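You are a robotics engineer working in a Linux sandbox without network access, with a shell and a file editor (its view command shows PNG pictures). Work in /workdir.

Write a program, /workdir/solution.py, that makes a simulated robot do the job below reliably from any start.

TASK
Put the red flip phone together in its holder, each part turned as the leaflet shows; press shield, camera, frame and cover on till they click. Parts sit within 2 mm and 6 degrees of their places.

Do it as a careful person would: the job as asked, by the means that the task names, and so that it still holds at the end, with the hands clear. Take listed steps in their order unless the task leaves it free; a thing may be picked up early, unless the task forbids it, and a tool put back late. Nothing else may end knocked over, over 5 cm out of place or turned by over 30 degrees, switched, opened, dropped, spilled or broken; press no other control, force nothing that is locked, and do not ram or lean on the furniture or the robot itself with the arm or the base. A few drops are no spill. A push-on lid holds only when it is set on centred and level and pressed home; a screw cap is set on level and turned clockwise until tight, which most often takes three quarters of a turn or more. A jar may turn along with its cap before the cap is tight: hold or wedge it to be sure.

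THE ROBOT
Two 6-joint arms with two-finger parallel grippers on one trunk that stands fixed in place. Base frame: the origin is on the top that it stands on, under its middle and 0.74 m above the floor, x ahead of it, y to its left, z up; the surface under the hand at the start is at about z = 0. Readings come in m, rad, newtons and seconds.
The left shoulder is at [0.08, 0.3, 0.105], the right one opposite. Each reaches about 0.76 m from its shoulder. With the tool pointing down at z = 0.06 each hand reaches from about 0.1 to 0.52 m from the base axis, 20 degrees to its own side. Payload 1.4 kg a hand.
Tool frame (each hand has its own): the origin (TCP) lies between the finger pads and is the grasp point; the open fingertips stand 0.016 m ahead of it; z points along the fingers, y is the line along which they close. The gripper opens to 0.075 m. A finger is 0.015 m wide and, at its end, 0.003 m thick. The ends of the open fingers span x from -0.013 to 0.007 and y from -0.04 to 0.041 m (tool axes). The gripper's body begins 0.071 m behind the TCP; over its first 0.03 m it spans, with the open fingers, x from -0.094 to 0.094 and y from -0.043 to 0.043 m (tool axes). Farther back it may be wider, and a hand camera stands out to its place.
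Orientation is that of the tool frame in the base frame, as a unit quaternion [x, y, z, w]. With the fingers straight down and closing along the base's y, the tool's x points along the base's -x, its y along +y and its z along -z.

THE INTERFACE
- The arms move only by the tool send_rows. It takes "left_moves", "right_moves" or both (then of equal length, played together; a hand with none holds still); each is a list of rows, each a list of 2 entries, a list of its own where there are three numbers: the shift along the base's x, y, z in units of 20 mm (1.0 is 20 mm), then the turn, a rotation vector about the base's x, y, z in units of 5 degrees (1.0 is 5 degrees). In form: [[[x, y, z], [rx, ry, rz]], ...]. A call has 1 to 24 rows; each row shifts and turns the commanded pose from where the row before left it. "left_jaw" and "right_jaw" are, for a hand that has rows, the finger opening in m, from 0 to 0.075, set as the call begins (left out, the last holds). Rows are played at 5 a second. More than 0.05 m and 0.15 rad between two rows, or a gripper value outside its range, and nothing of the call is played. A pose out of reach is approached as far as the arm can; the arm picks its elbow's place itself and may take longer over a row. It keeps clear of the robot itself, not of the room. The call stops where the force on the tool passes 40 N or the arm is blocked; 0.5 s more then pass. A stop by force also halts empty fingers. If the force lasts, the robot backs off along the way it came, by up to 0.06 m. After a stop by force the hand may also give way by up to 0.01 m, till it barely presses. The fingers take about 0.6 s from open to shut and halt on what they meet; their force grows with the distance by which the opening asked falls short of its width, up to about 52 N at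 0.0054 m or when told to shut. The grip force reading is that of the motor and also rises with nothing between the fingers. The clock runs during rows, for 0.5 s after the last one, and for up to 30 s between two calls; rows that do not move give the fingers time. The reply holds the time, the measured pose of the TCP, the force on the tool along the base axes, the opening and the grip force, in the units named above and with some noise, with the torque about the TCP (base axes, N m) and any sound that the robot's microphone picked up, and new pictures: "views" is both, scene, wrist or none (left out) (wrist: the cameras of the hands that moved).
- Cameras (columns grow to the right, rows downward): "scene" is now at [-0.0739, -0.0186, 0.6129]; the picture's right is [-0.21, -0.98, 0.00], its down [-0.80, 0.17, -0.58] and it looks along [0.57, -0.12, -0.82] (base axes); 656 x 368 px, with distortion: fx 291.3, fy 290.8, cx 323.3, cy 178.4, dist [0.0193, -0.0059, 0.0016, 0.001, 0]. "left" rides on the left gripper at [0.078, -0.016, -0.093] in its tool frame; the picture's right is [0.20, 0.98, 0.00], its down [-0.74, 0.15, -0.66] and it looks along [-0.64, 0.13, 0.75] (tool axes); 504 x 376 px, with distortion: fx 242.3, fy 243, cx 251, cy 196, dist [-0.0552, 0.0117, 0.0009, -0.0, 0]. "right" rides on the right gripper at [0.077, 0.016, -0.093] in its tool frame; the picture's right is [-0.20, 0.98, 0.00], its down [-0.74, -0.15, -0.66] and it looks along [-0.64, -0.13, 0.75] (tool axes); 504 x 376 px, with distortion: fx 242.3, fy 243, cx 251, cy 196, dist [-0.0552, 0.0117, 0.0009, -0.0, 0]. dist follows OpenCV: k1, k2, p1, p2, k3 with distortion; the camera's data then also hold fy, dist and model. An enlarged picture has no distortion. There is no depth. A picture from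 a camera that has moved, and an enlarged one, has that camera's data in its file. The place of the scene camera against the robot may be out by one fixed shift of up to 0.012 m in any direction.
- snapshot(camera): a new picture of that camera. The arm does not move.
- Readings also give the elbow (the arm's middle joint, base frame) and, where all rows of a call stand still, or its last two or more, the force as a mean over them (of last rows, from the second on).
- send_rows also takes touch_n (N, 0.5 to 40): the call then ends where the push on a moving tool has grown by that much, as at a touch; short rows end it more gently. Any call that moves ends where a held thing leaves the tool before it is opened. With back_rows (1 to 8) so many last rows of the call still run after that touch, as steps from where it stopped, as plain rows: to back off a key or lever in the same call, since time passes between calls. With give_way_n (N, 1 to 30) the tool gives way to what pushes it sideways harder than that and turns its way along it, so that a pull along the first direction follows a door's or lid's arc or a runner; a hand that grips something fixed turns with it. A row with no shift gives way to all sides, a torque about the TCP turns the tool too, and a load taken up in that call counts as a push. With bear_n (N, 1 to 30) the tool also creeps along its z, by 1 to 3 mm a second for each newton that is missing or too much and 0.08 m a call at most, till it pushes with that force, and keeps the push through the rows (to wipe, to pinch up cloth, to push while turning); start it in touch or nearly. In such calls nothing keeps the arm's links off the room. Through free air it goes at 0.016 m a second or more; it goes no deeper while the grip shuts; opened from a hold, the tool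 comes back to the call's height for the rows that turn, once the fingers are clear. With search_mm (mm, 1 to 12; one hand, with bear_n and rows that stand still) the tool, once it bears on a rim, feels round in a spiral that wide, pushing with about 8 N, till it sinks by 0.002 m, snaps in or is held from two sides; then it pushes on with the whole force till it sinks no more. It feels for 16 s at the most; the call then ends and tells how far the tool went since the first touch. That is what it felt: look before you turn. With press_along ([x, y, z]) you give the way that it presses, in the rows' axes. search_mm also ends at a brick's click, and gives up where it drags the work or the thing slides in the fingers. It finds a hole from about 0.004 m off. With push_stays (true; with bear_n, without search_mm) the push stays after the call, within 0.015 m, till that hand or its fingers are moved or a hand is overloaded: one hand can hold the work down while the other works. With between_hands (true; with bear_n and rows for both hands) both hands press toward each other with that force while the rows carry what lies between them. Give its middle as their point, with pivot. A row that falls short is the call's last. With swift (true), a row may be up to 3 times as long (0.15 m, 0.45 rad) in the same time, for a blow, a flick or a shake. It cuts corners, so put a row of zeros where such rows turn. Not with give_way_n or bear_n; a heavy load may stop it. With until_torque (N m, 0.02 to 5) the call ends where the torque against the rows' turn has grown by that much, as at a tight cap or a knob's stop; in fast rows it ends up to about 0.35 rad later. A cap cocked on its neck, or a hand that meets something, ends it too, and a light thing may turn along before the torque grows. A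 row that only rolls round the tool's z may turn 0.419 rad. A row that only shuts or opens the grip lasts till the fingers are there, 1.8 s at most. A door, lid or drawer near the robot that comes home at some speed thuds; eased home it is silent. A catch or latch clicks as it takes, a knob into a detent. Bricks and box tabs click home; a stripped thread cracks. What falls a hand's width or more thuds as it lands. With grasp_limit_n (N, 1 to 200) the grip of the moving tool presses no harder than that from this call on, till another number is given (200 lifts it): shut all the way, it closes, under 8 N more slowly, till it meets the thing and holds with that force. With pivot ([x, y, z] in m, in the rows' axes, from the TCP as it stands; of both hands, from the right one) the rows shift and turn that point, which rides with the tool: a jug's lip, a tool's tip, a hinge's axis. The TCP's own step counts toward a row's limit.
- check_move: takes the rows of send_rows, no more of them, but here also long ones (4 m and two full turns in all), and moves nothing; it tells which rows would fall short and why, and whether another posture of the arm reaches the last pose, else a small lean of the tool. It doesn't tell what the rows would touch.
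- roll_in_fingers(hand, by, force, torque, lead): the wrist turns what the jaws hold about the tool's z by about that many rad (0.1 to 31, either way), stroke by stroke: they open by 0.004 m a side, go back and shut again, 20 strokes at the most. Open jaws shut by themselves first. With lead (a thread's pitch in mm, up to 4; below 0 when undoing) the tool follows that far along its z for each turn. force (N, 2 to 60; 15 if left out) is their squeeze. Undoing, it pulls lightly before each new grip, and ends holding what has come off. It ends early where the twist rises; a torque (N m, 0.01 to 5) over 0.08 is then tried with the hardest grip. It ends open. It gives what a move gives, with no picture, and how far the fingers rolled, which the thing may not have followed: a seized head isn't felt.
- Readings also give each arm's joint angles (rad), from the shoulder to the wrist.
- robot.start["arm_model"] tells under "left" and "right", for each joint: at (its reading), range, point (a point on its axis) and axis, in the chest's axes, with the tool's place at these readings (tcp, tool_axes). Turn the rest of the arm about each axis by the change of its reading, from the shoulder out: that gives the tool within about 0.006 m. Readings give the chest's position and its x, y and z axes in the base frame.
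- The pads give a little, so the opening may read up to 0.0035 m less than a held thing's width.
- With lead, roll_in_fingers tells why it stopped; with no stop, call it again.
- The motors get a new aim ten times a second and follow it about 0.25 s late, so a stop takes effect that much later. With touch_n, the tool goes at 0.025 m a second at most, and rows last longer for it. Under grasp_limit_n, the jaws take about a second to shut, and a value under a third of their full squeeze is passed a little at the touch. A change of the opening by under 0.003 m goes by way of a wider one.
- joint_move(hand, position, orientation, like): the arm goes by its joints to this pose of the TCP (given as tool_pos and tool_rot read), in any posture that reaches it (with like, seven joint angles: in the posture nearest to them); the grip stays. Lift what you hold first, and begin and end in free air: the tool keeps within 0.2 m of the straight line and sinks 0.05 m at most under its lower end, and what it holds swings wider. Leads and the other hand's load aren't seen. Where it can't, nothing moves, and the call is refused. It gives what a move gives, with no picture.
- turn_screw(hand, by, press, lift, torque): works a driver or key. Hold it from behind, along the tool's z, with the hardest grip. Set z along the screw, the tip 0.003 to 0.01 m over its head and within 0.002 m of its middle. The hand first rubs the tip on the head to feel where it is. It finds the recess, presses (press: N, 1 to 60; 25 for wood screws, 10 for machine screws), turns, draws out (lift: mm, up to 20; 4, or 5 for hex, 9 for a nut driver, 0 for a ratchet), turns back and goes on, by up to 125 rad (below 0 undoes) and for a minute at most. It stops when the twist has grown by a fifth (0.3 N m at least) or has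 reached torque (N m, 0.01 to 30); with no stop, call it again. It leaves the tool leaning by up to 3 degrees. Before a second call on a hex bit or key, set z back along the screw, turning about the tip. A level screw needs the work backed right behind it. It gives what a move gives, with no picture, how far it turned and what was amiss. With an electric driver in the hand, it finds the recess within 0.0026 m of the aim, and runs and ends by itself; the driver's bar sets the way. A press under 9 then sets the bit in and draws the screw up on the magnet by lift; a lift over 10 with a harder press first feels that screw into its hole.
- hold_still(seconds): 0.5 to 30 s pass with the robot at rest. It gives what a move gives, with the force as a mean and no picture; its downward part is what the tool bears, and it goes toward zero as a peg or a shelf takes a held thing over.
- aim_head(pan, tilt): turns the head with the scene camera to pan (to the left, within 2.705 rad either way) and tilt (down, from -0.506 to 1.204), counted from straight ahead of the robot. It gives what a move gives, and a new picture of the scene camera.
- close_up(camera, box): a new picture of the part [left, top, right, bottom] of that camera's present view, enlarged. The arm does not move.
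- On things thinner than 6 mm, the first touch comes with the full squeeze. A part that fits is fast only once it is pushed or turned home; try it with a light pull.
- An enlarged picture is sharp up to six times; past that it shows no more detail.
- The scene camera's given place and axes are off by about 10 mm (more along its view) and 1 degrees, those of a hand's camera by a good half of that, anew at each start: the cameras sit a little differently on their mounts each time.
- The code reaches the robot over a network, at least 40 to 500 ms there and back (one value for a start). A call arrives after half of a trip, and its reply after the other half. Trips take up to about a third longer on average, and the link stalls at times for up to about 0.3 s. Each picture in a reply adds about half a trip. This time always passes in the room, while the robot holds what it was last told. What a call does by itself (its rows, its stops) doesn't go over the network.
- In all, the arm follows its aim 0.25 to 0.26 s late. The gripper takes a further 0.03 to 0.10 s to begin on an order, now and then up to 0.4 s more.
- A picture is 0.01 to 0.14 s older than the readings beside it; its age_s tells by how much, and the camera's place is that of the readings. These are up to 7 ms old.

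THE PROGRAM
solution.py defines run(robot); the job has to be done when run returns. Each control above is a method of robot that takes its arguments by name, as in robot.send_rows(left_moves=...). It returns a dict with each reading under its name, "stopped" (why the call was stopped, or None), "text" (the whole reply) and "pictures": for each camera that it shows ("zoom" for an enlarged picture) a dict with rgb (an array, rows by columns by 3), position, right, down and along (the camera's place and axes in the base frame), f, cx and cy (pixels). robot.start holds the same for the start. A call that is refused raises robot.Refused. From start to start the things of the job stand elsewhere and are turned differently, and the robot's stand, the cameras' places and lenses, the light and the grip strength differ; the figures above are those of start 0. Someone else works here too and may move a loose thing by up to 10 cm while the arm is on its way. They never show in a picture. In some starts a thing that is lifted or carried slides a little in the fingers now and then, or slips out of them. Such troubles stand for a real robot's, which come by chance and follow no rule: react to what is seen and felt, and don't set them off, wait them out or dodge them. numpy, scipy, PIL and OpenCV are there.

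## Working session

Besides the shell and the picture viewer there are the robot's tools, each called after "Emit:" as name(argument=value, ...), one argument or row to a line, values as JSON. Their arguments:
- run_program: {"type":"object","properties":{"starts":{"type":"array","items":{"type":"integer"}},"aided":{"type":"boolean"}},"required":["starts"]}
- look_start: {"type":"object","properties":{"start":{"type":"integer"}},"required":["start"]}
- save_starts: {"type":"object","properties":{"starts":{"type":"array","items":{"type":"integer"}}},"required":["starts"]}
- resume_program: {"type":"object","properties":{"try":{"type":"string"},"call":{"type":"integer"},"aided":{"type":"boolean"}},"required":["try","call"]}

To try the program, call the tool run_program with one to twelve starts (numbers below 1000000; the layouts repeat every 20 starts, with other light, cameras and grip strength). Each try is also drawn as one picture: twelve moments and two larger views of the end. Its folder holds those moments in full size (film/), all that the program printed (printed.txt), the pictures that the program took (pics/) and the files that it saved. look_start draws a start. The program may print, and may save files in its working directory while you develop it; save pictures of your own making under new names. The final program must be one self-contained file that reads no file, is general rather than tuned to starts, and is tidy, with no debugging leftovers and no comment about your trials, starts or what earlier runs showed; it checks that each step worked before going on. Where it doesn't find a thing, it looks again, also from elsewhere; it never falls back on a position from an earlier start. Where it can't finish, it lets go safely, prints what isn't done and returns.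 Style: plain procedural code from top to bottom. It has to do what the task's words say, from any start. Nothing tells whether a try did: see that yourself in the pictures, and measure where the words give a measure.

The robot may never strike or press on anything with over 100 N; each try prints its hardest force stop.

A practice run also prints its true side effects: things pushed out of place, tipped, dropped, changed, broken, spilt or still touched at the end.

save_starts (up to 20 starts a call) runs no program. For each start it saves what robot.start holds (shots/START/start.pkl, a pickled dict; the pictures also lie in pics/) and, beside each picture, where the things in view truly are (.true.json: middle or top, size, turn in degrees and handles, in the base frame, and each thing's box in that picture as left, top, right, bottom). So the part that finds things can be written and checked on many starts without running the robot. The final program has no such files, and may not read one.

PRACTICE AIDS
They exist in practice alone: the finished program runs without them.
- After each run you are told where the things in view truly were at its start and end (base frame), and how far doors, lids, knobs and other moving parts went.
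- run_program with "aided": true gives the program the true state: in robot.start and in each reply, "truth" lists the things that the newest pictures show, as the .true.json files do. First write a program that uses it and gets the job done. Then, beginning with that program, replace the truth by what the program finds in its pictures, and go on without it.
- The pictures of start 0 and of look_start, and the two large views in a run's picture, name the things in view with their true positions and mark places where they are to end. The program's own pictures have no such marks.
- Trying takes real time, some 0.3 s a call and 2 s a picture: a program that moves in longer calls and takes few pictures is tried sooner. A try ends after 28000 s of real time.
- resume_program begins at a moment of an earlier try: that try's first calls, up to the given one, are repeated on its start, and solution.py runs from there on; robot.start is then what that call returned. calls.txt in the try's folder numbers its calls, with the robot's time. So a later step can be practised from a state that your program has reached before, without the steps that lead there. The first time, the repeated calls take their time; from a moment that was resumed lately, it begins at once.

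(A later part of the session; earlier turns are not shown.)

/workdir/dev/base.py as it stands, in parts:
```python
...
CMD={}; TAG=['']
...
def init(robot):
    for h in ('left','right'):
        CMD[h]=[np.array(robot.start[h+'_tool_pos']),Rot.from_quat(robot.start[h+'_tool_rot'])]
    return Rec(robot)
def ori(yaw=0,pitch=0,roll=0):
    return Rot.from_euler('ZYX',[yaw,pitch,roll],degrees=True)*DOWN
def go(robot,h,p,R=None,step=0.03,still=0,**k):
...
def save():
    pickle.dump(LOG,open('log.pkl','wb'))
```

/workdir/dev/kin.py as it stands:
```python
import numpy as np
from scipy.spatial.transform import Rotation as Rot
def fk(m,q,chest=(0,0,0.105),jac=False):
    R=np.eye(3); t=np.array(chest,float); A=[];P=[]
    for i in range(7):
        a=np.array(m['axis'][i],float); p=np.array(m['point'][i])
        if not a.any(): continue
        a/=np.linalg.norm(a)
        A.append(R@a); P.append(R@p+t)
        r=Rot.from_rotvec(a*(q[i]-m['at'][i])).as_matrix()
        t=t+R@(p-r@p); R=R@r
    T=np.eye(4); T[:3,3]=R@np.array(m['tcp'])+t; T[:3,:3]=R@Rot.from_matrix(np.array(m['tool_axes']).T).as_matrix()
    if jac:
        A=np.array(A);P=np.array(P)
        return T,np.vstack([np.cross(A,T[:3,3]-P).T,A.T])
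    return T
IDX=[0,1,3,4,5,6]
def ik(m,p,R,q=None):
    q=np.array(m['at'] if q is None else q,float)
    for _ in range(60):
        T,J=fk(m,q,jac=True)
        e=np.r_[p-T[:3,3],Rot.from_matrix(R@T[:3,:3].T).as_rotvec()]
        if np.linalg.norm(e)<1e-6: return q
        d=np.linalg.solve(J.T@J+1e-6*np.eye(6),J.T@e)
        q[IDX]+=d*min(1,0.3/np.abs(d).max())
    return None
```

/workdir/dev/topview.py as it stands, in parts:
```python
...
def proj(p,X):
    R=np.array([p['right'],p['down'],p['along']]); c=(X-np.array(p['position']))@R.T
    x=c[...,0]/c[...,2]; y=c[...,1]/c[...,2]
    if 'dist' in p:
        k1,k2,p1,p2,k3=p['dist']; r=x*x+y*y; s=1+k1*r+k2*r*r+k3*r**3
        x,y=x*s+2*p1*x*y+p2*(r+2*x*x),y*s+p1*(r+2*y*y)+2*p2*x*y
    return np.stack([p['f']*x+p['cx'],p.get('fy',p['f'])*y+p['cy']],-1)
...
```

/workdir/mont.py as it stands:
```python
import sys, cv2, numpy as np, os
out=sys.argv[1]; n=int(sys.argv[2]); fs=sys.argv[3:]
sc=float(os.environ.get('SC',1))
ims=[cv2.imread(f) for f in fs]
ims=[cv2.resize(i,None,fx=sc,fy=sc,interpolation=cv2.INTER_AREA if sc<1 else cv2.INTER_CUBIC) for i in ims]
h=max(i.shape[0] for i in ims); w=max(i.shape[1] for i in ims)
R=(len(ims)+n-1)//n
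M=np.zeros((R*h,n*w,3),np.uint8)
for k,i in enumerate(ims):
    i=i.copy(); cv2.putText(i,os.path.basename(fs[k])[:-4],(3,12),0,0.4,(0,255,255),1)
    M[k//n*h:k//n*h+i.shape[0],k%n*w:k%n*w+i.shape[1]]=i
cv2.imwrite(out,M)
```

View /workdir/tmp/a.png

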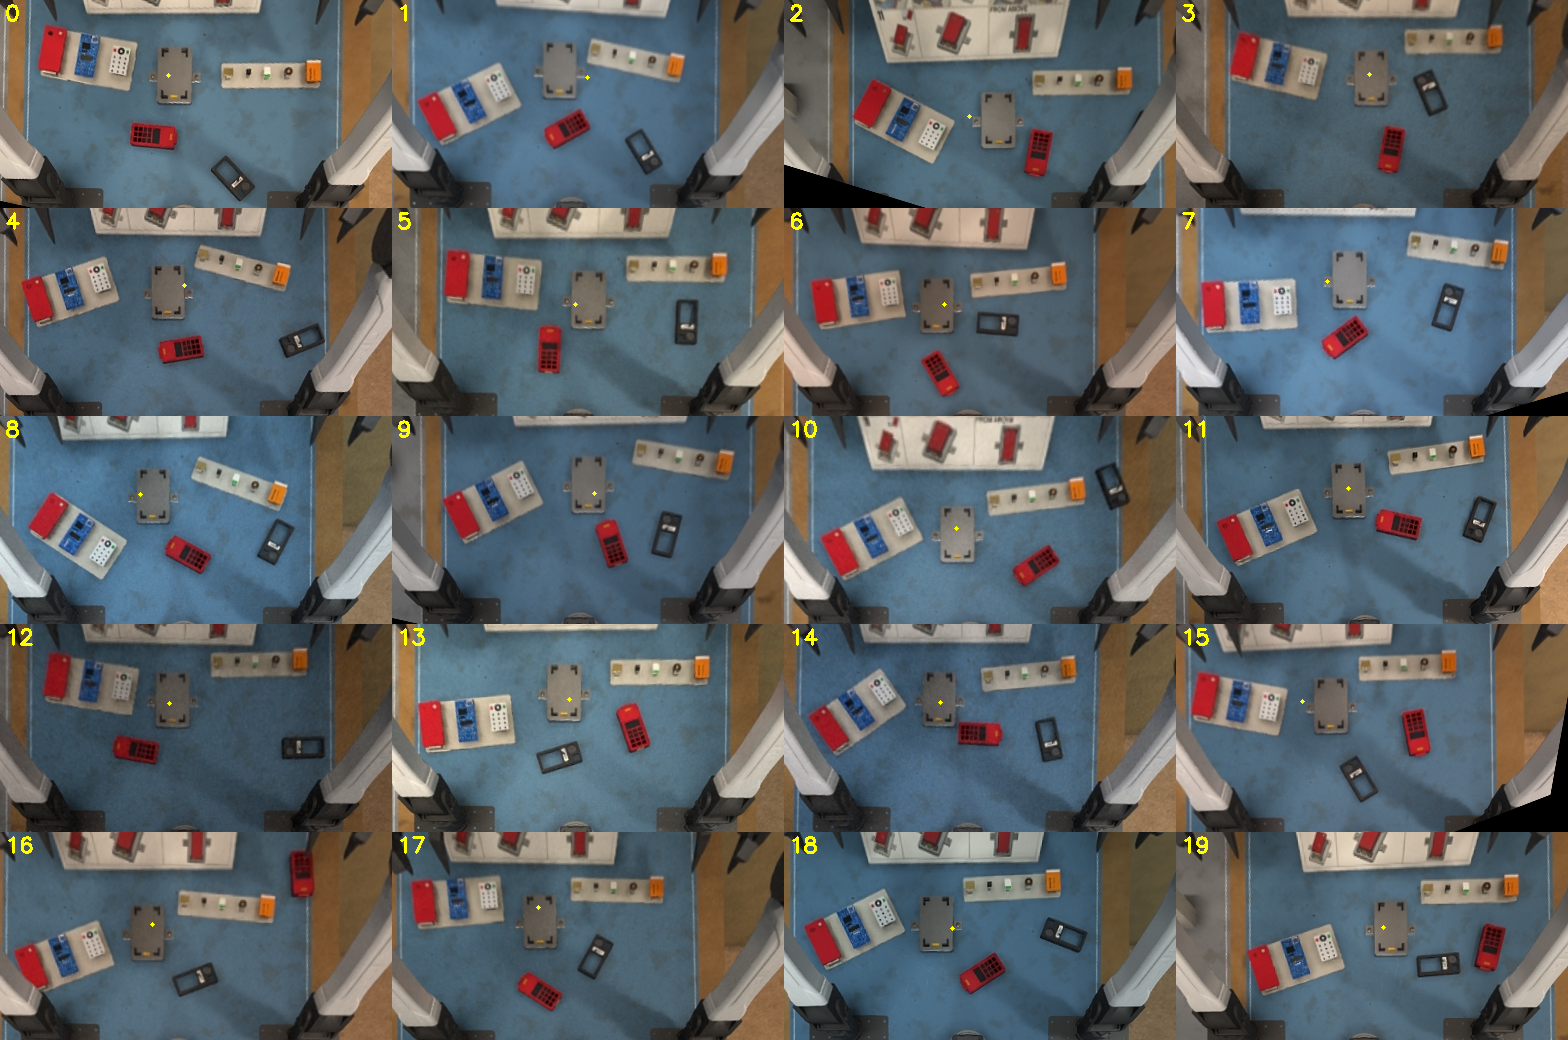

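```bash
cd /workdir; python3 - <<'E'
import sys; sys.path.insert(0,'/workdir/dev')
from kin import *; from base import ori
import pickle
s=pickle.load(open('/workdir/shots/0/start.pkl','rb')); m=s['arm_model']['right']
print(ori(0,-20).apply([0,0,1]))
for name,p in dict(cam14=(0.412,0.058,0.025),sh15=(0.465,-0.006,0.014),cam0=(0.41,0.01,0.025),mid14=(0.372,0.07,0.025),mid0=(0.37,0.022,0.025)).items():
  for yaw in (0,45,90):
    row=[]
    for lean in (0,5,10,15,20,25,30):
        R=ori(yaw,-lean); t=np.array(p)-R.apply([0,0,0.016])
        q=ik(m,t,R.as_matrix())
        row.append('    --    ' if q is None else '%5.1f/%.2f'%(np.degrees(1.536-q[4]),q[3]))
    print(name,yaw,' '.join(row))
E
```

```text
[ 0.34  0.   -0.94]
cam14 0     --         --       4.0/0.43  16.4/0.76  24.9/0.95  32.4/1.11  39.4/1.24
cam14 45     --         --       7.3/0.45  23.5/0.86  34.8/1.09  45.0/1.28  54.6/1.45
cam14 90     --         --       4.1/0.43  16.7/0.76  25.4/0.96  33.0/1.11  40.1/1.25
sh15 0     --         --      10.7/0.59  22.3/0.87  31.4/1.06  39.7/1.22  47.6/1.36
sh15 45     --         --      12.6/0.59  26.3/0.92  37.1/1.14  47.0/1.32  56.4/1.48
sh15 90     --         --       8.4/0.58  17.0/0.80  23.9/0.95  30.0/1.08  35.8/1.19
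cam0 0  -1.4/0.48  10.5/0.78  19.0/0.98  26.5/1.13  33.4/1.27  40.1/1.39  46.7/1.50
cam0 45     --       9.6/0.71  21.5/0.98  31.5/1.18  40.8/1.35  49.7/1.51  58.5/1.65
cam0 90   1.2/0.57  10.7/0.81  18.1/0.98  24.7/1.11  30.9/1.23  36.7/1.34  42.5/1.44
mid14 0     --       3.3/0.54  13.1/0.79  20.6/0.96  27.2/1.10  33.4/1.22  39.3/1.32
mid14 45     --         --      16.7/0.79  28.1/1.04  38.2/1.24  47.6/1.41  56.7/1.56
mid14 90     --       1.9/0.47  14.4/0.79  23.2/0.99  31.0/1.15  38.4/1.28  45.4/1.41
mid0 0   9.1/0.86  16.3/1.02  22.9/1.16  29.0/1.28  34.9/1.39  40.6/1.49  46.3/1.58
mid0 45   4.6/0.70  16.2/0.96  25.9/1.16  34.9/1.33  43.6/1.49  52.1/1.63  60.5/1.76
mid0 90   8.7/0.85  16.3/1.02  23.2/1.16  29.5/1.28  35.7/1.40  41.7/1.50  47.6/1.60
```

```bash
cd /workdir; python3 - <<'E'
import sys; sys.path.insert(0,'/workdir/dev')
from topview import *
from scipy.spatial.transform import Rotation as Rot
import itertools
for i in range(20):
    P=pickle.load(open(f'/workdir/shots/{i}/start.pkl','rb'))['pictures']
    out=[]
    for c in ('scene','left','right'):
        E=[]
        for t in json.load(open(f'/workdir/shots/{i}/pics/000_{c}.true.json'))['things']:
            if 'box' not in t or t['name'] in('leaflet',) or 'rest' in t['name']: continue
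            b=t['box']; h,w=P[c]['rgb'].shape[:2]
            if b[0]<2 or b[1]<2 or b[2]>w-3 or b[3]>h-3: continue
            X=Rot.from_euler('z',t['yaw'],degrees=True).apply(np.array(list(itertools.product([-.5,.5],repeat=3)))*t['size'])+t['centre']
            uv=proj(P[c],X); E.append(np.array([b[0]+b[2],b[1]+b[3]])/2-(uv.min(0)+uv.max(0))/2)
        out.append('%s n%d %s'%(c,len(E),np.round(np.median(E,0),1) if E else ''))
    print(i,' | '.join(out))
E
```

```text
0 scene n11 [ 4.2 -0.7] | left n3 [4.6 0.7] | right n4 [-11.4  -9.9]
1 scene n10 [-4.2 -3.5] | left n0  | right n4 [ 2.6 15.3]
2 scene n11 [4.  1.9] | left n0  | right n5 [ 5.3 -1. ]
3 scene n11 [2.7 1. ] | left n2 [ 3.1 -1.9] | right n5 [0.1 8.5]
4 scene n9 [-3.2  6.8] | left n2 [-6.6  8.8] | right n4 [-4.3  0.2]
5 scene n10 [ 5.5 -3.5] | left n0  | right n5 [ -2.8 -11.2]
6 scene n11 [0.3 1.2] | left n0  | right n3 [-4.4 -8.8]
7 scene n10 [ 2.9 -2.3] | left n0  | right n5 [ 0.4 -1.1]
8 scene n10 [1.  3.4] | left n0  | right n2 [ 6.8 -3.8]
9 scene n11 [ 3.  -5.7] | left n0  | right n5 [2.6 7.5]
10 scene n12 [0.6 1.4] | left n0  | right n3 [ -2.8 -18.4]
11 scene n10 [ 0.  -1.8] | left n0  | right n5 [-4.7  7.2]
12 scene n10 [ 0.6 -0. ] | left n3 [6.1 5.1] | right n5 [-5.6 -1.7]
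13 scene n10 [ 0.8 -5.4] | left n0  | right n5 [-7.2  4.6]
14 scene n11 [ 2.3 -0.3] | left n0  | right n4 [ -6.8 -13. ]
15 scene n12 [2.  5.2] | left n2 [12.1  4.1] | right n3 [-8.8 -0. ]
16 scene n10 [-3.4  3.1] | left n0  | right n3 [-3.1  5.5]
17 scene n9 [-5.9 10.7] | left n3 [ 1.  -0.2] | right n3 [-6.9  0.2]
18 scene n11 [ 1.  -3.9] | left n0  | right n3 [-1.9 21.7]
19 scene n10 [ 2.5 -0.3] | left n0  | right n5 [-8.9 -2.1]
```

```bash
cd /workdir; cat >> dev/base.py <<'E'
def proj(p,X):
    R=np.array([p['right'],p['down'],p['along']]); c=(np.array(X)-np.array(p['position']))@R.T
    return np.stack([p['f']*c[...,0]/c[...,2]+p['cx'],p['f']*c[...,1]/c[...,2]+p['cy']],-1)
def odd(r):
    ex=[l for l in r['text'].split('\n') if not l.startswith(('left_','right_','chest','head','clock','pictures')) and 'joints allow' not in l]
    if ex: print(TAG[0],ex)
def tiles(robot,h,b,zoom):
    w,hh=504/zoom,376/zoom
    b=[max(b[0],0),max(b[1],0),min(b[2],504),min(b[3],376)]
    nx=int(np.ceil((b[2]-b[0])/w)); ny=int(np.ceil((b[3]-b[1])/hh))
    xs=np.linspace(b[0],b[2],nx+1); ys=np.linspace(b[1],b[3],ny+1)
    for i in range(nx):
        for j in range(ny):
            robot.close_up(camera=h,box=[int(xs[i]),int(ys[j]),int(np.ceil(xs[i+1])),int(np.ceil(ys[j+1]))])
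E
cat > dev/e2.py <<'E'
def run(robot):
    robot=init(robot)
    T={t['name']:t for t in robot.start['truth']}
    T['holder']=dict(centre=[0.37,0.03,0.01])
    plan=[('left','battery cover',(-60,0,70)),('left','circuit board',(-100,-45,0,60)),('left','key mat',(-60,0,60)),('left','flip phone housing',(-150,-90,-20,50)),('left','holder',(-100,-50,0,25)),('left',None,()),
      ('right','flat battery',(-60,0,70)),('right','ringer',(-60,0,70)),('right','sim card',(-60,0,70)),('right','camera module',(-50,0,70)),('right','shield can',(-50,0,70)),('right','holder',(-25,0,50,100)),('right','middle frame',(170,110,50,-20)),('right',None,())]
    for h,name,yaws in plan:
        s=1 if h=='left' else -1
        if name is None:
            odd(go(robot,h,[0.33,s*0.3,0.1],ori(0))); continue
        for k,yaw in enumerate(yaws):
            c=np.array(T[name]['centre']); d=Rot.from_euler('z',yaw,degrees=True).apply([1,0,0])
            big=name in('battery cover','circuit board','key mat','flip phone housing','holder','middle frame')
            off=0.02 if big else (0.04 if k==1 else -0.01)
            lean=-8 if name=='holder' else 0
            p=c+d*off; p[2]=0.06
            if name=='holder': p=c+d*0.0; p[2]=0.06
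            TAG[0]='%s/%s/%d'%(name,h,yaw)
            odd(go(robot,h,p,ori(yaw,lean)))
            r=go(robot,h,p,views='wrist')
            if name=='holder':
                uv=proj(r['pictures'][h],c+np.array([[a,b,0] for a in(-.085,.085) for b in (-.06,.06)]))
                b=[*uv.min(0),*uv.max(0)]; z=2.2
            else:
                b=[t for t in r['truth'] if t['name']==name][0]['box']; m=12
                b=[b[0]-m,b[1]-m,b[2]+m,b[3]+m]; z=2.8 if big else 3.5
            tiles(robot,h,b,z)
    save()
E
cat dev/base.py dev/e2.py > solution.py
```

```text
(no output)
```

Emit:
run_program(
  starts=[0],
  aided=true,
)

```text
start 0: the program crashed; ended at 3 s after 2 calls; force stops 0; side effects: none; picture: runs/005_start0/film.png
truly, at the start (base frame, m): flip phone housing middle [0.221, 0.077, 0.007], turned 175.0 degrees; key mat middle [0.397, 0.161, 0.015], turned -99.0 degrees; circuit board middle [0.41, 0.24, 0.015], turned -99.0 degrees; sim card middle [0.376, -0.192, 0.013], turned -89.0 degrees; ringer middle [0.377, -0.242, 0.015], turned -89.0 degrees; flat battery middle [0.378, -0.301, 0.016], turned -89.0 degrees; shield can middle [0.374, -0.099, 0.014], turned -89.0 degrees; camera module middle [0.375, -0.147, 0.016], turned -89.0 degrees; middle frame middle [0.123, -0.116, 0.005], turned 134.0 degrees; battery cover middle [0.423, 0.323, 0.015], turned -99.0 degrees; wide parts rest middle [0.41, 0.24, 0.007], turned -99.0 degrees; narrow parts rest middle [0.376, -0.203, 0.007], turned -89.0 degrees; case hood middle [0.41, 0.565, 0.04], turned -90.0 degrees; leaflet middle [0.621, 0.039, 0.133], turned -89.0 degrees; board rest middle [0.46, 0.675, 0.007], turned -90.0 degrees
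truly, at the end (base frame, m): flip phone housing middle [0.221, 0.077, 0.007], turned 175.0 degrees; key mat middle [0.397, 0.161, 0.015], turned -99.0 degrees; circuit board middle [0.41, 0.24, 0.015], turned -99.0 degrees; sim card middle [0.376, -0.192, 0.013], turned -89.0 degrees; ringer middle [0.377, -0.242, 0.015], turned -89.0 degrees; flat battery middle [0.378, -0.301, 0.016], turned -89.0 degrees; shield can middle [0.374, -0.099, 0.014], turned -89.0 degrees; camera module middle [0.375, -0.147, 0.016], turned -89.0 degrees; middle frame middle [0.123, -0.116, 0.005], turned 134.0 degrees; battery cover middle [0.423, 0.323, 0.015], turned -99.0 degrees; wide parts rest middle [0.41, 0.24, 0.007], turned -99.0 degrees; narrow parts rest middle [0.376, -0.203, 0.007], turned -89.0 degrees; leaflet middle [0.621, 0.039, 0.133], turned -89.0 degrees
Traceback (most recent call last):
  File "solution.py", line 81, in run
    b=[t for t in r['truth'] if t['name']==name][0]['box']; m=12
      ~~~~~~~~~~~~~~~~~~~~~~~~~~~~~~~~~~~~~~~~~~~~~^^^^^^^
KeyError: 'box'
```

```bash
cd /workdir; python3 - <<'E'
s=open('dev/e2.py').read()
s=s.replace("""                b=[t for t in r['truth'] if t['name']==name][0]['box']; m=12
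""","""                t=T[name]; uv=proj(r['pictures'][h],c+Rot.from_euler('z',t['yaw'],degrees=True).apply(np.array([[a,b,0] for a in(-.5,.5) for b in (-.5,.5)])*t['size']))
                b=[*uv.min(0),*uv.max(0)]; m=20
""")
open('dev/e2.py','w').write(s)
E
cat dev/base.py dev/e2.py > solution.py
```

```text
(no output)
```

Emit:
run_program(
  starts=[0],
  aided=true,
)

```text
start 0: the program ran to its end; ended at 160 s after 177 calls; force stops 0; side effects: none; picture: runs/006_start0/film.png
truly, at the start (base frame, m): flip phone housing middle [0.221, 0.077, 0.007], turned 175.0 degrees; key mat middle [0.397, 0.161, 0.015], turned -99.0 degrees; circuit board middle [0.41, 0.24, 0.015], turned -99.0 degrees; sim card middle [0.376, -0.192, 0.013], turned -89.0 degrees; ringer middle [0.377, -0.242, 0.015], turned -89.0 degrees; flat battery middle [0.378, -0.301, 0.016], turned -89.0 degrees; shield can middle [0.374, -0.099, 0.014], turned -89.0 degrees; camera module middle [0.375, -0.147, 0.016], turned -89.0 degrees; middle frame middle [0.123, -0.116, 0.005], turned 134.0 degrees; battery cover middle [0.423, 0.323, 0.015], turned -99.0 degrees; wide parts rest middle [0.41, 0.24, 0.007], turned -99.0 degrees; narrow parts rest middle [0.376, -0.203, 0.007], turned -89.0 degrees; case hood middle [0.41, 0.565, 0.04], turned -90.0 degrees; leaflet middle [0.621, 0.039, 0.133], turned -89.0 degrees; board rest middle [0.46, 0.675, 0.007], turned -90.0 degrees
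truly, at the end (base frame, m): flip phone housing middle [0.221, 0.077, 0.007], turned 175.0 degrees; key mat middle [0.397, 0.161, 0.015], turned -99.0 degrees; circuit board middle [0.41, 0.24, 0.015], turned -99.0 degrees; sim card middle [0.376, -0.192, 0.013], turned -89.0 degrees; ringer middle [0.377, -0.242, 0.015], turned -89.0 degrees; flat battery middle [0.378, -0.301, 0.016], turned -89.0 degrees; shield can middle [0.374, -0.099, 0.014], turned -89.0 degrees; camera module middle [0.375, -0.147, 0.016], turned -89.0 degrees; middle frame middle [0.123, -0.116, 0.005], turned 134.0 degrees; battery cover middle [0.423, 0.323, 0.015], turned -99.0 degrees; narrow parts rest middle [0.376, -0.203, 0.007], turned -89.0 degrees; wide parts rest middle [0.41, 0.24, 0.007], turned -99.0 degrees; case hood middle [0.41, 0.565, 0.04], turned -90.0 degrees; leaflet middle [0.626, 0.036, 0.133], turned -89.0 degrees
flip phone housing/left/-150 ['left hand out of reach, approached as far as the arm can: row 5 (row 5: joint 6 at its end (1 is at the shoulder); short by 0.003 m and 0.035 rad)']
flip phone housing/left/-90 ['left hand out of reach, approached as far as the arm can: row 1 (row 1: joint 6 at its end (1 is at the shoulder); short by 0.003 m and 0.122 rad)']
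flip phone housing/left/-20 ['left hand out of reach, approached as far as the arm can: row 1 (row 1: joint 6 at its end (1 is at the shoulder); short by 0.002 m and 0.14 rad)']
flip phone housing/left/50 ['left hand out of reach, approached as far as the arm can: row 1 (row 1: joint 6 at its end (1 is at the shoulder); short by 0.002 m and 0.14 rad)']
holder/left/-100 ['left hand out of reach, approached as far as the arm can: row 18 (row 18: joint 4 at its end (1 is at the shoulder); short by 0.01 m and 0.14 rad)']
```

```bash
cd /workdir; cat > dev/data.py <<'E'
import numpy as np, cv2, pickle, json, glob, os
def load(run):
    """log entries with rgb attached"""
    run=glob.glob('/workdir/runs/%03d_*'%run)[0] if isinstance(run,int) else run
    L=pickle.load(open(run+'/log.pkl','rb'))
    fs={}
    for f in sorted(glob.glob(run+'/pics/*.png'),key=lambda f:int(os.path.basename(f).split('_')[0])):
        n,c=os.path.basename(f)[:-4].split('_')
        if int(n)>0: fs.setdefault(c,[]).append(f)
    for d in L:
        for c,p in d['pictures'].items():
            p['file']=fs[c].pop(0); p['rgb']=cv2.imread(p['file'])[:,:,::-1].copy()
    return L
def views(L):
    V={}
    for d in L:
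        for c,p in d['pictures'].items():
            V.setdefault(d['tag'],[]).append(p)
    return V
def mosaic(ps,f=None):
    ps=[p for p in ps if 'dist' not in p]
    f=f or max(p['f'] for p in ps)
    B=np.array([[(0-p['cx'])/p['f'],(0-p['cy'])/p['f'],(p['rgb'].shape[1]-1-p['cx'])/p['f'],(p['rgb'].shape[0]-1-p['cy'])/p['f']] for p in ps])*f
    x0,y0=B[:,:2].min(0); x1,y1=B[:,2:].max(0)
    M=np.zeros((int(y1-y0),int(x1-x0),3),np.uint8)
    for p in ps:
        s=f/p['f']; A=np.array([[s,0,-s*p['cx']-x0],[0,s,-s*p['cy']-y0]])
        cv2.warpAffine(p['rgb'],A,M.shape[1::-1],M,cv2.INTER_CUBIC,cv2.BORDER_TRANSPARENT)
    return dict(ps[0],rgb=M,f=f,cx=-x0,cy=-y0)
def sheet(ims,path,W=1600):
    rows=[];cur=[];w=0
    for i in ims:
        if cur and w+i.shape[1]>W: rows.append(cur);cur=[];w=0
        cur.append(i);w+=i.shape[1]
    rows.append(cur)
    W=max(sum(i.shape[1] for i in r) for r in rows)
    out=[]
    for r in rows:
        M=np.zeros((max(i.shape[0] for i in r),W,3),np.uint8);x=0
        for i in r: M[:i.shape[0],x:x+i.shape[1]]=i;x+=i.shape[1]
        out.append(M)
    cv2.imwrite(path,np.vstack(out)[:,:,::-1])
E
python3 - <<'E'
import sys; sys.path.insert(0,'/workdir/dev')
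from data import *
V=views(load(6))
print({k:len(v) for k,v in V.items()})
sheet([mosaic(V[k])['rgb'] for k in ['circuit board/left/-100','circuit board/left/0','holder/right/0','holder/right/100','middle frame/right/110','middle frame/right/50']],'/workdir/tmp/a.png',1900)
E
```

```text
{'battery cover/left/-60': 5, 'battery cover/left/0': 5, 'battery cover/left/70': 3, 'circuit board/left/-100': 5, 'circuit board/left/-45': 5, 'circuit board/left/0': 3, 'circuit board/left/60': 5, 'key mat/left/-60': 3, 'key mat/left/0': 3, 'key mat/left/60': 2, 'flip phone housing/left/-150': 3, 'flip phone housing/left/-90': 3, 'flip phone housing/left/-20': 3, 'flip phone housing/left/50': 3, 'holder/left/-100': 3, 'holder/left/-50': 4, 'holder/left/0': 3, 'holder/left/25': 3, 'flat battery/right/-60': 2, 'flat battery/right/0': 3, 'flat battery/right/70': 3, 'ringer/right/-60': 2, 'ringer/right/0': 2, 'ringer/right/70': 2, 'sim card/right/-60': 2, 'sim card/right/0': 2, 'sim card/right/70': 2, 'camera module/right/-50': 2, 'camera module/right/0': 2, 'camera module/right/70': 2, 'shield can/right/-50': 2, 'shield can/right/0': 2, 'shield can/right/70': 2, 'holder/right/-25': 5, 'holder/right/0': 5, 'holder/right/50': 5, 'holder/right/100': 5, 'middle frame/right/170': 5, 'middle frame/right/110': 5, 'middle frame/right/50': 3, 'middle frame/right/-20': 5}
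```

View /workdir/tmp/a.png

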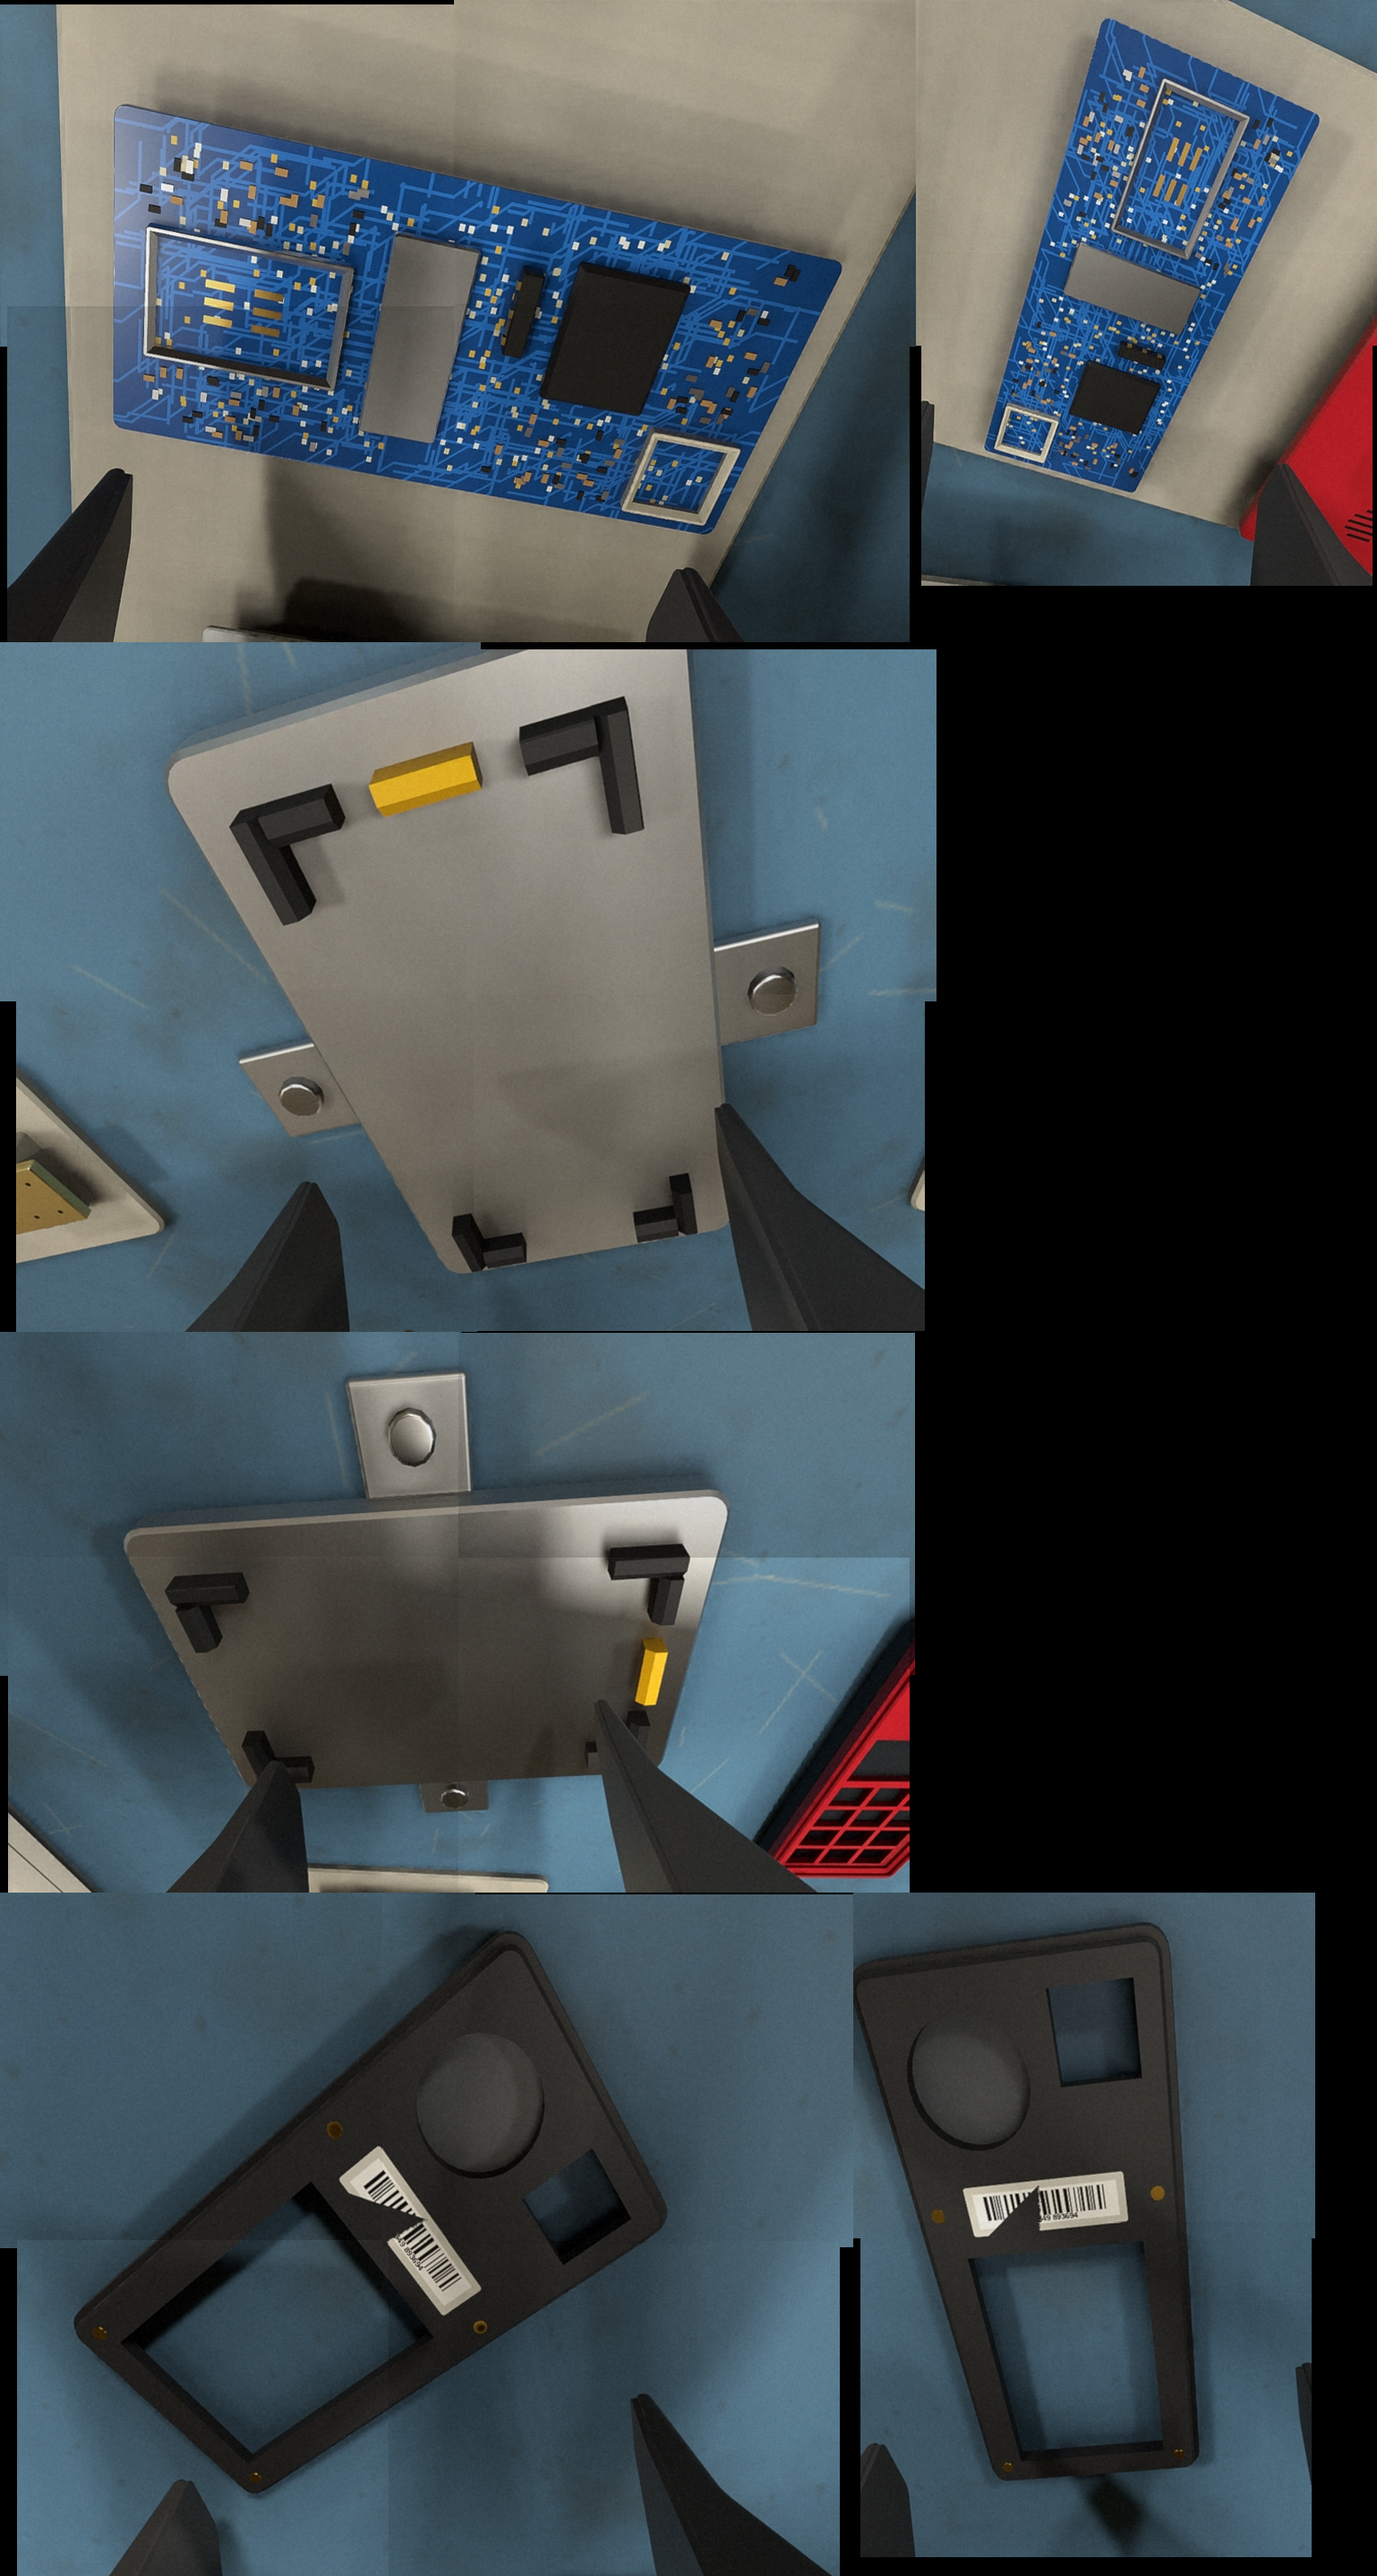

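```bash
cd /workdir; python3 - <<'E'
import sys; sys.path.insert(0,'/workdir/dev')
from data import *
V=views(load(6))
def c(k,a=0.25):
    m=mosaic(V[k])['rgb']; h,w=m.shape[:2]; return m[int(h*a*0.6):int(h*(1-a*0.6)),int(w*a*0.6):int(w*(1-a*1.4))]
sheet([c(k) for k in ['ringer/right/-60','sim card/right/-60','camera module/right/-50','camera module/right/70','shield can/right/-50','shield can/right/0']]+[mosaic(V[k],700)['rgb'] for k in ['flat battery/right/-60','key mat/left/-60','battery cover/left/-60','flip phone housing/left/-150','flip phone housing/left/50']],'/workdir/tmp/a.png',1600)
E
```

```text
(no output)
```

View /workdir/tmp/a.png

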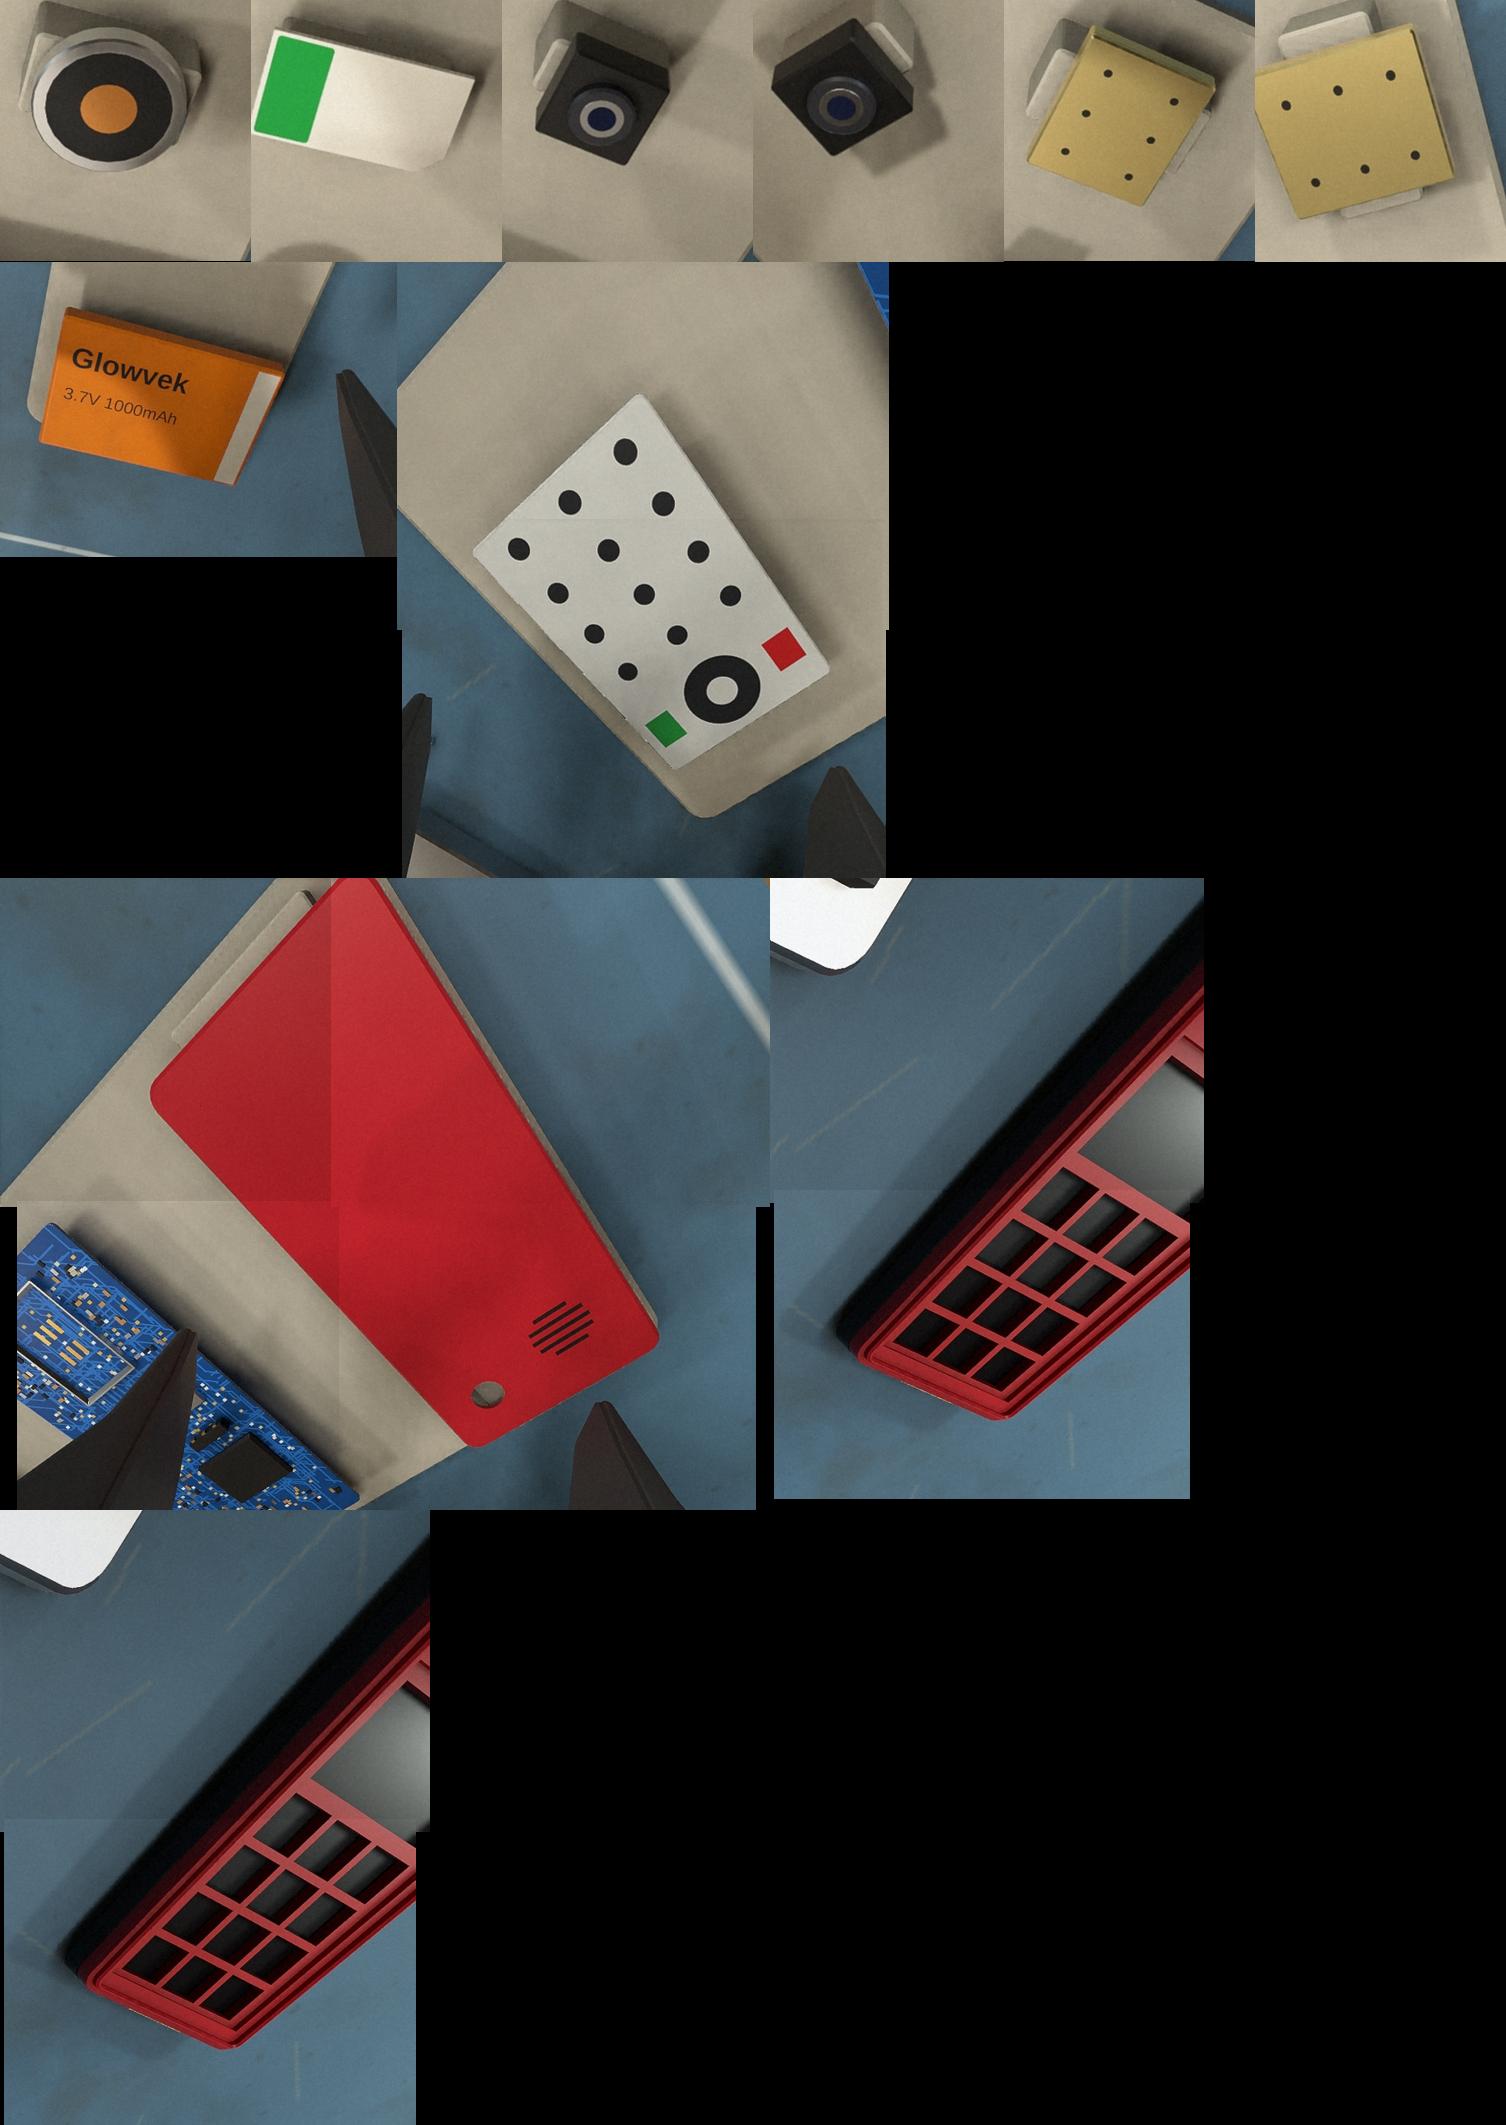

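```bash
cd /workdir
cat > dev/e3.py <<'E'
def travel(robot,h,p,yaw,lean=0,roll=0,**k):
    m=robot.start['arm_model'][h]; s=1 if h=='left' else -1
    q0=ik(m,CMD[h][0],CMD[h][1].as_matrix(),robot.last[h+'_joint angles'])
    b=np.arctan2(p[1]-s*0.3,p[0]-0.06)
    R=ori(yaw,-lean,roll)
    w=(b-np.radians(yaw)+np.pi)%(2*np.pi)-np.pi
    q1=ik(m,np.array(p),R.as_matrix(),[-s*b,0.4,0,1.4,1.2,1.57,-s*w])
    rg=np.array(m['range'])
    if q1 is None or (q1<rg[:,0]-1e-6).any() or (q1>rg[:,1]+1e-6).any():
        print('unreachable',TAG[0],q1); return None
    for n in range(1,80):
        Ts=[fk(m,q0+(q1-q0)*t) for t in np.linspace(0,1,n+1)]
        rows=[[list((B[:3,3]-A[:3,3])/0.02),list(np.degrees(Rot.from_matrix(B[:3,:3]@A[:3,:3].T).as_rotvec())/5)] for A,B in zip(Ts,Ts[1:])]
        if max(np.linalg.norm(r[0]) for r in rows)<1.8 and max(np.linalg.norm(r[1]) for r in rows)<1.6: break
    CMD[h]=[np.array(p,float),R]
    rows+=[[[0,0,0],[0,0,0]]]*2
    for i in range(0,len(rows),24):
        r=robot.send_rows(**{h+'_moves':rows[i:i+24]},**(k if i+24>=len(rows) else {})); odd(r)
    return r
def run(robot):
    robot=init(robot)
    T={t['name']:t for t in robot.start['truth']}
    T['holder']=dict(centre=[0.37,0.03,0.01],size=[0.09,0.14,0.02],yaw=-90)
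    def view(h,name,yaw,lean,z,off,zoom):
        t=T[name]; c=np.array(t['centre']); d=Rot.from_euler('z',yaw,degrees=True).apply([1,0,0])
        p=c+d*off; p[2]=z; TAG[0]='%s/%s/%d/%d'%(name,h,yaw,lean)
        r=travel(robot,h,p,yaw,lean,views='wrist')
        if r is None: return
        uv=proj(r['pictures'][h],c+Rot.from_euler('z',t['yaw'],degrees=True).apply(np.array([[a,b,0] for a in(-.5,.5) for b in (-.5,.5)])*t['size']))
        m=16; tiles(robot,h,[*(uv.min(0)-m),*(uv.max(0)+m)],zoom)
    h='left'
    # small steps over the board
    TAG[0]='step/init'; travel(robot,h,[0.41,0.24,0.05],0,5,views='wrist')
    k=0
    for ax in range(3):
        for s in (1,-1):
            for i in range(7):
                p=CMD[h][0].copy(); p[ax]+=s*0.0007; TAG[0]='step/%d'%k; k+=1
                odd(go(robot,h,p)); robot.close_up(camera=h,box=[130,85,370,265])
    view(h,'battery cover',0,40,0.075,-0.03,3)
    view(h,'circuit board',0,40,0.075,-0.03,4)
    view(h,'key mat',0,40,0.075,-0.03,4)
    view(h,'holder',-20,40,0.075,-0.03,3)
    for yaw in (0,-50,-100,-150): view(h,'flip phone housing',yaw,0,0.05,0.02,3)
    view(h,'flip phone housing',-130,40,0.075,-0.03,3)
    travel(robot,h,[0.33,0.3,0.1],-60,20)
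    h='right'
    travel(robot,h,[0.33,-0.3,0.1],0,30)
    for n in ('flat battery','ringer','sim card','camera module','shield can'): view(h,n,0,40,0.07,-0.0,4)
    view(h,'middle frame',100,40,0.075,-0.03,3)
    view(h,'flip phone housing',90,0,0.05,0.02,3)
    # fingers seen by the other hand
    for a,b,s in (('right','left',1),('left','right',-1)):
        travel(robot,a,[0.3,-s*0.2,0.1],s*60,30); travel(robot,b,[0.3,s*0.2,0.1],-s*60,30)
        for yaw,lean,jaw in ((90,35,0.02),(90,35,0.0),(90,5,0.02),(45,5,0.02),(0,5,0.02)):
            TAG[0]='fing/%s/%d/%d/%d'%(a,yaw,lean,jaw*1000)
            r=travel(robot,a,[0.3,-s*0.03,0.085],s*yaw,lean,**{a+'_jaw':jaw})
            r=travel(robot,b,[0.3,s*0.035,0.115],-s*90,48,views='wrist')
            if r is None: continue
            uv=proj(r['pictures'][b],np.array(r[a+'_tool_pos']))
            tiles(robot,b,[uv[0]-40,uv[1]-45,uv[0]+40,uv[1]+45],4)
            TAG[0]='own/%s/%d/%d/%d'%(a,yaw,lean,jaw*1000)
            robot.close_up(camera=a,box=[200,130,300,205])
    save()
E
cat dev/base.py dev/kin.py dev/e3.py > solution.py
```

```text
(no output)
```

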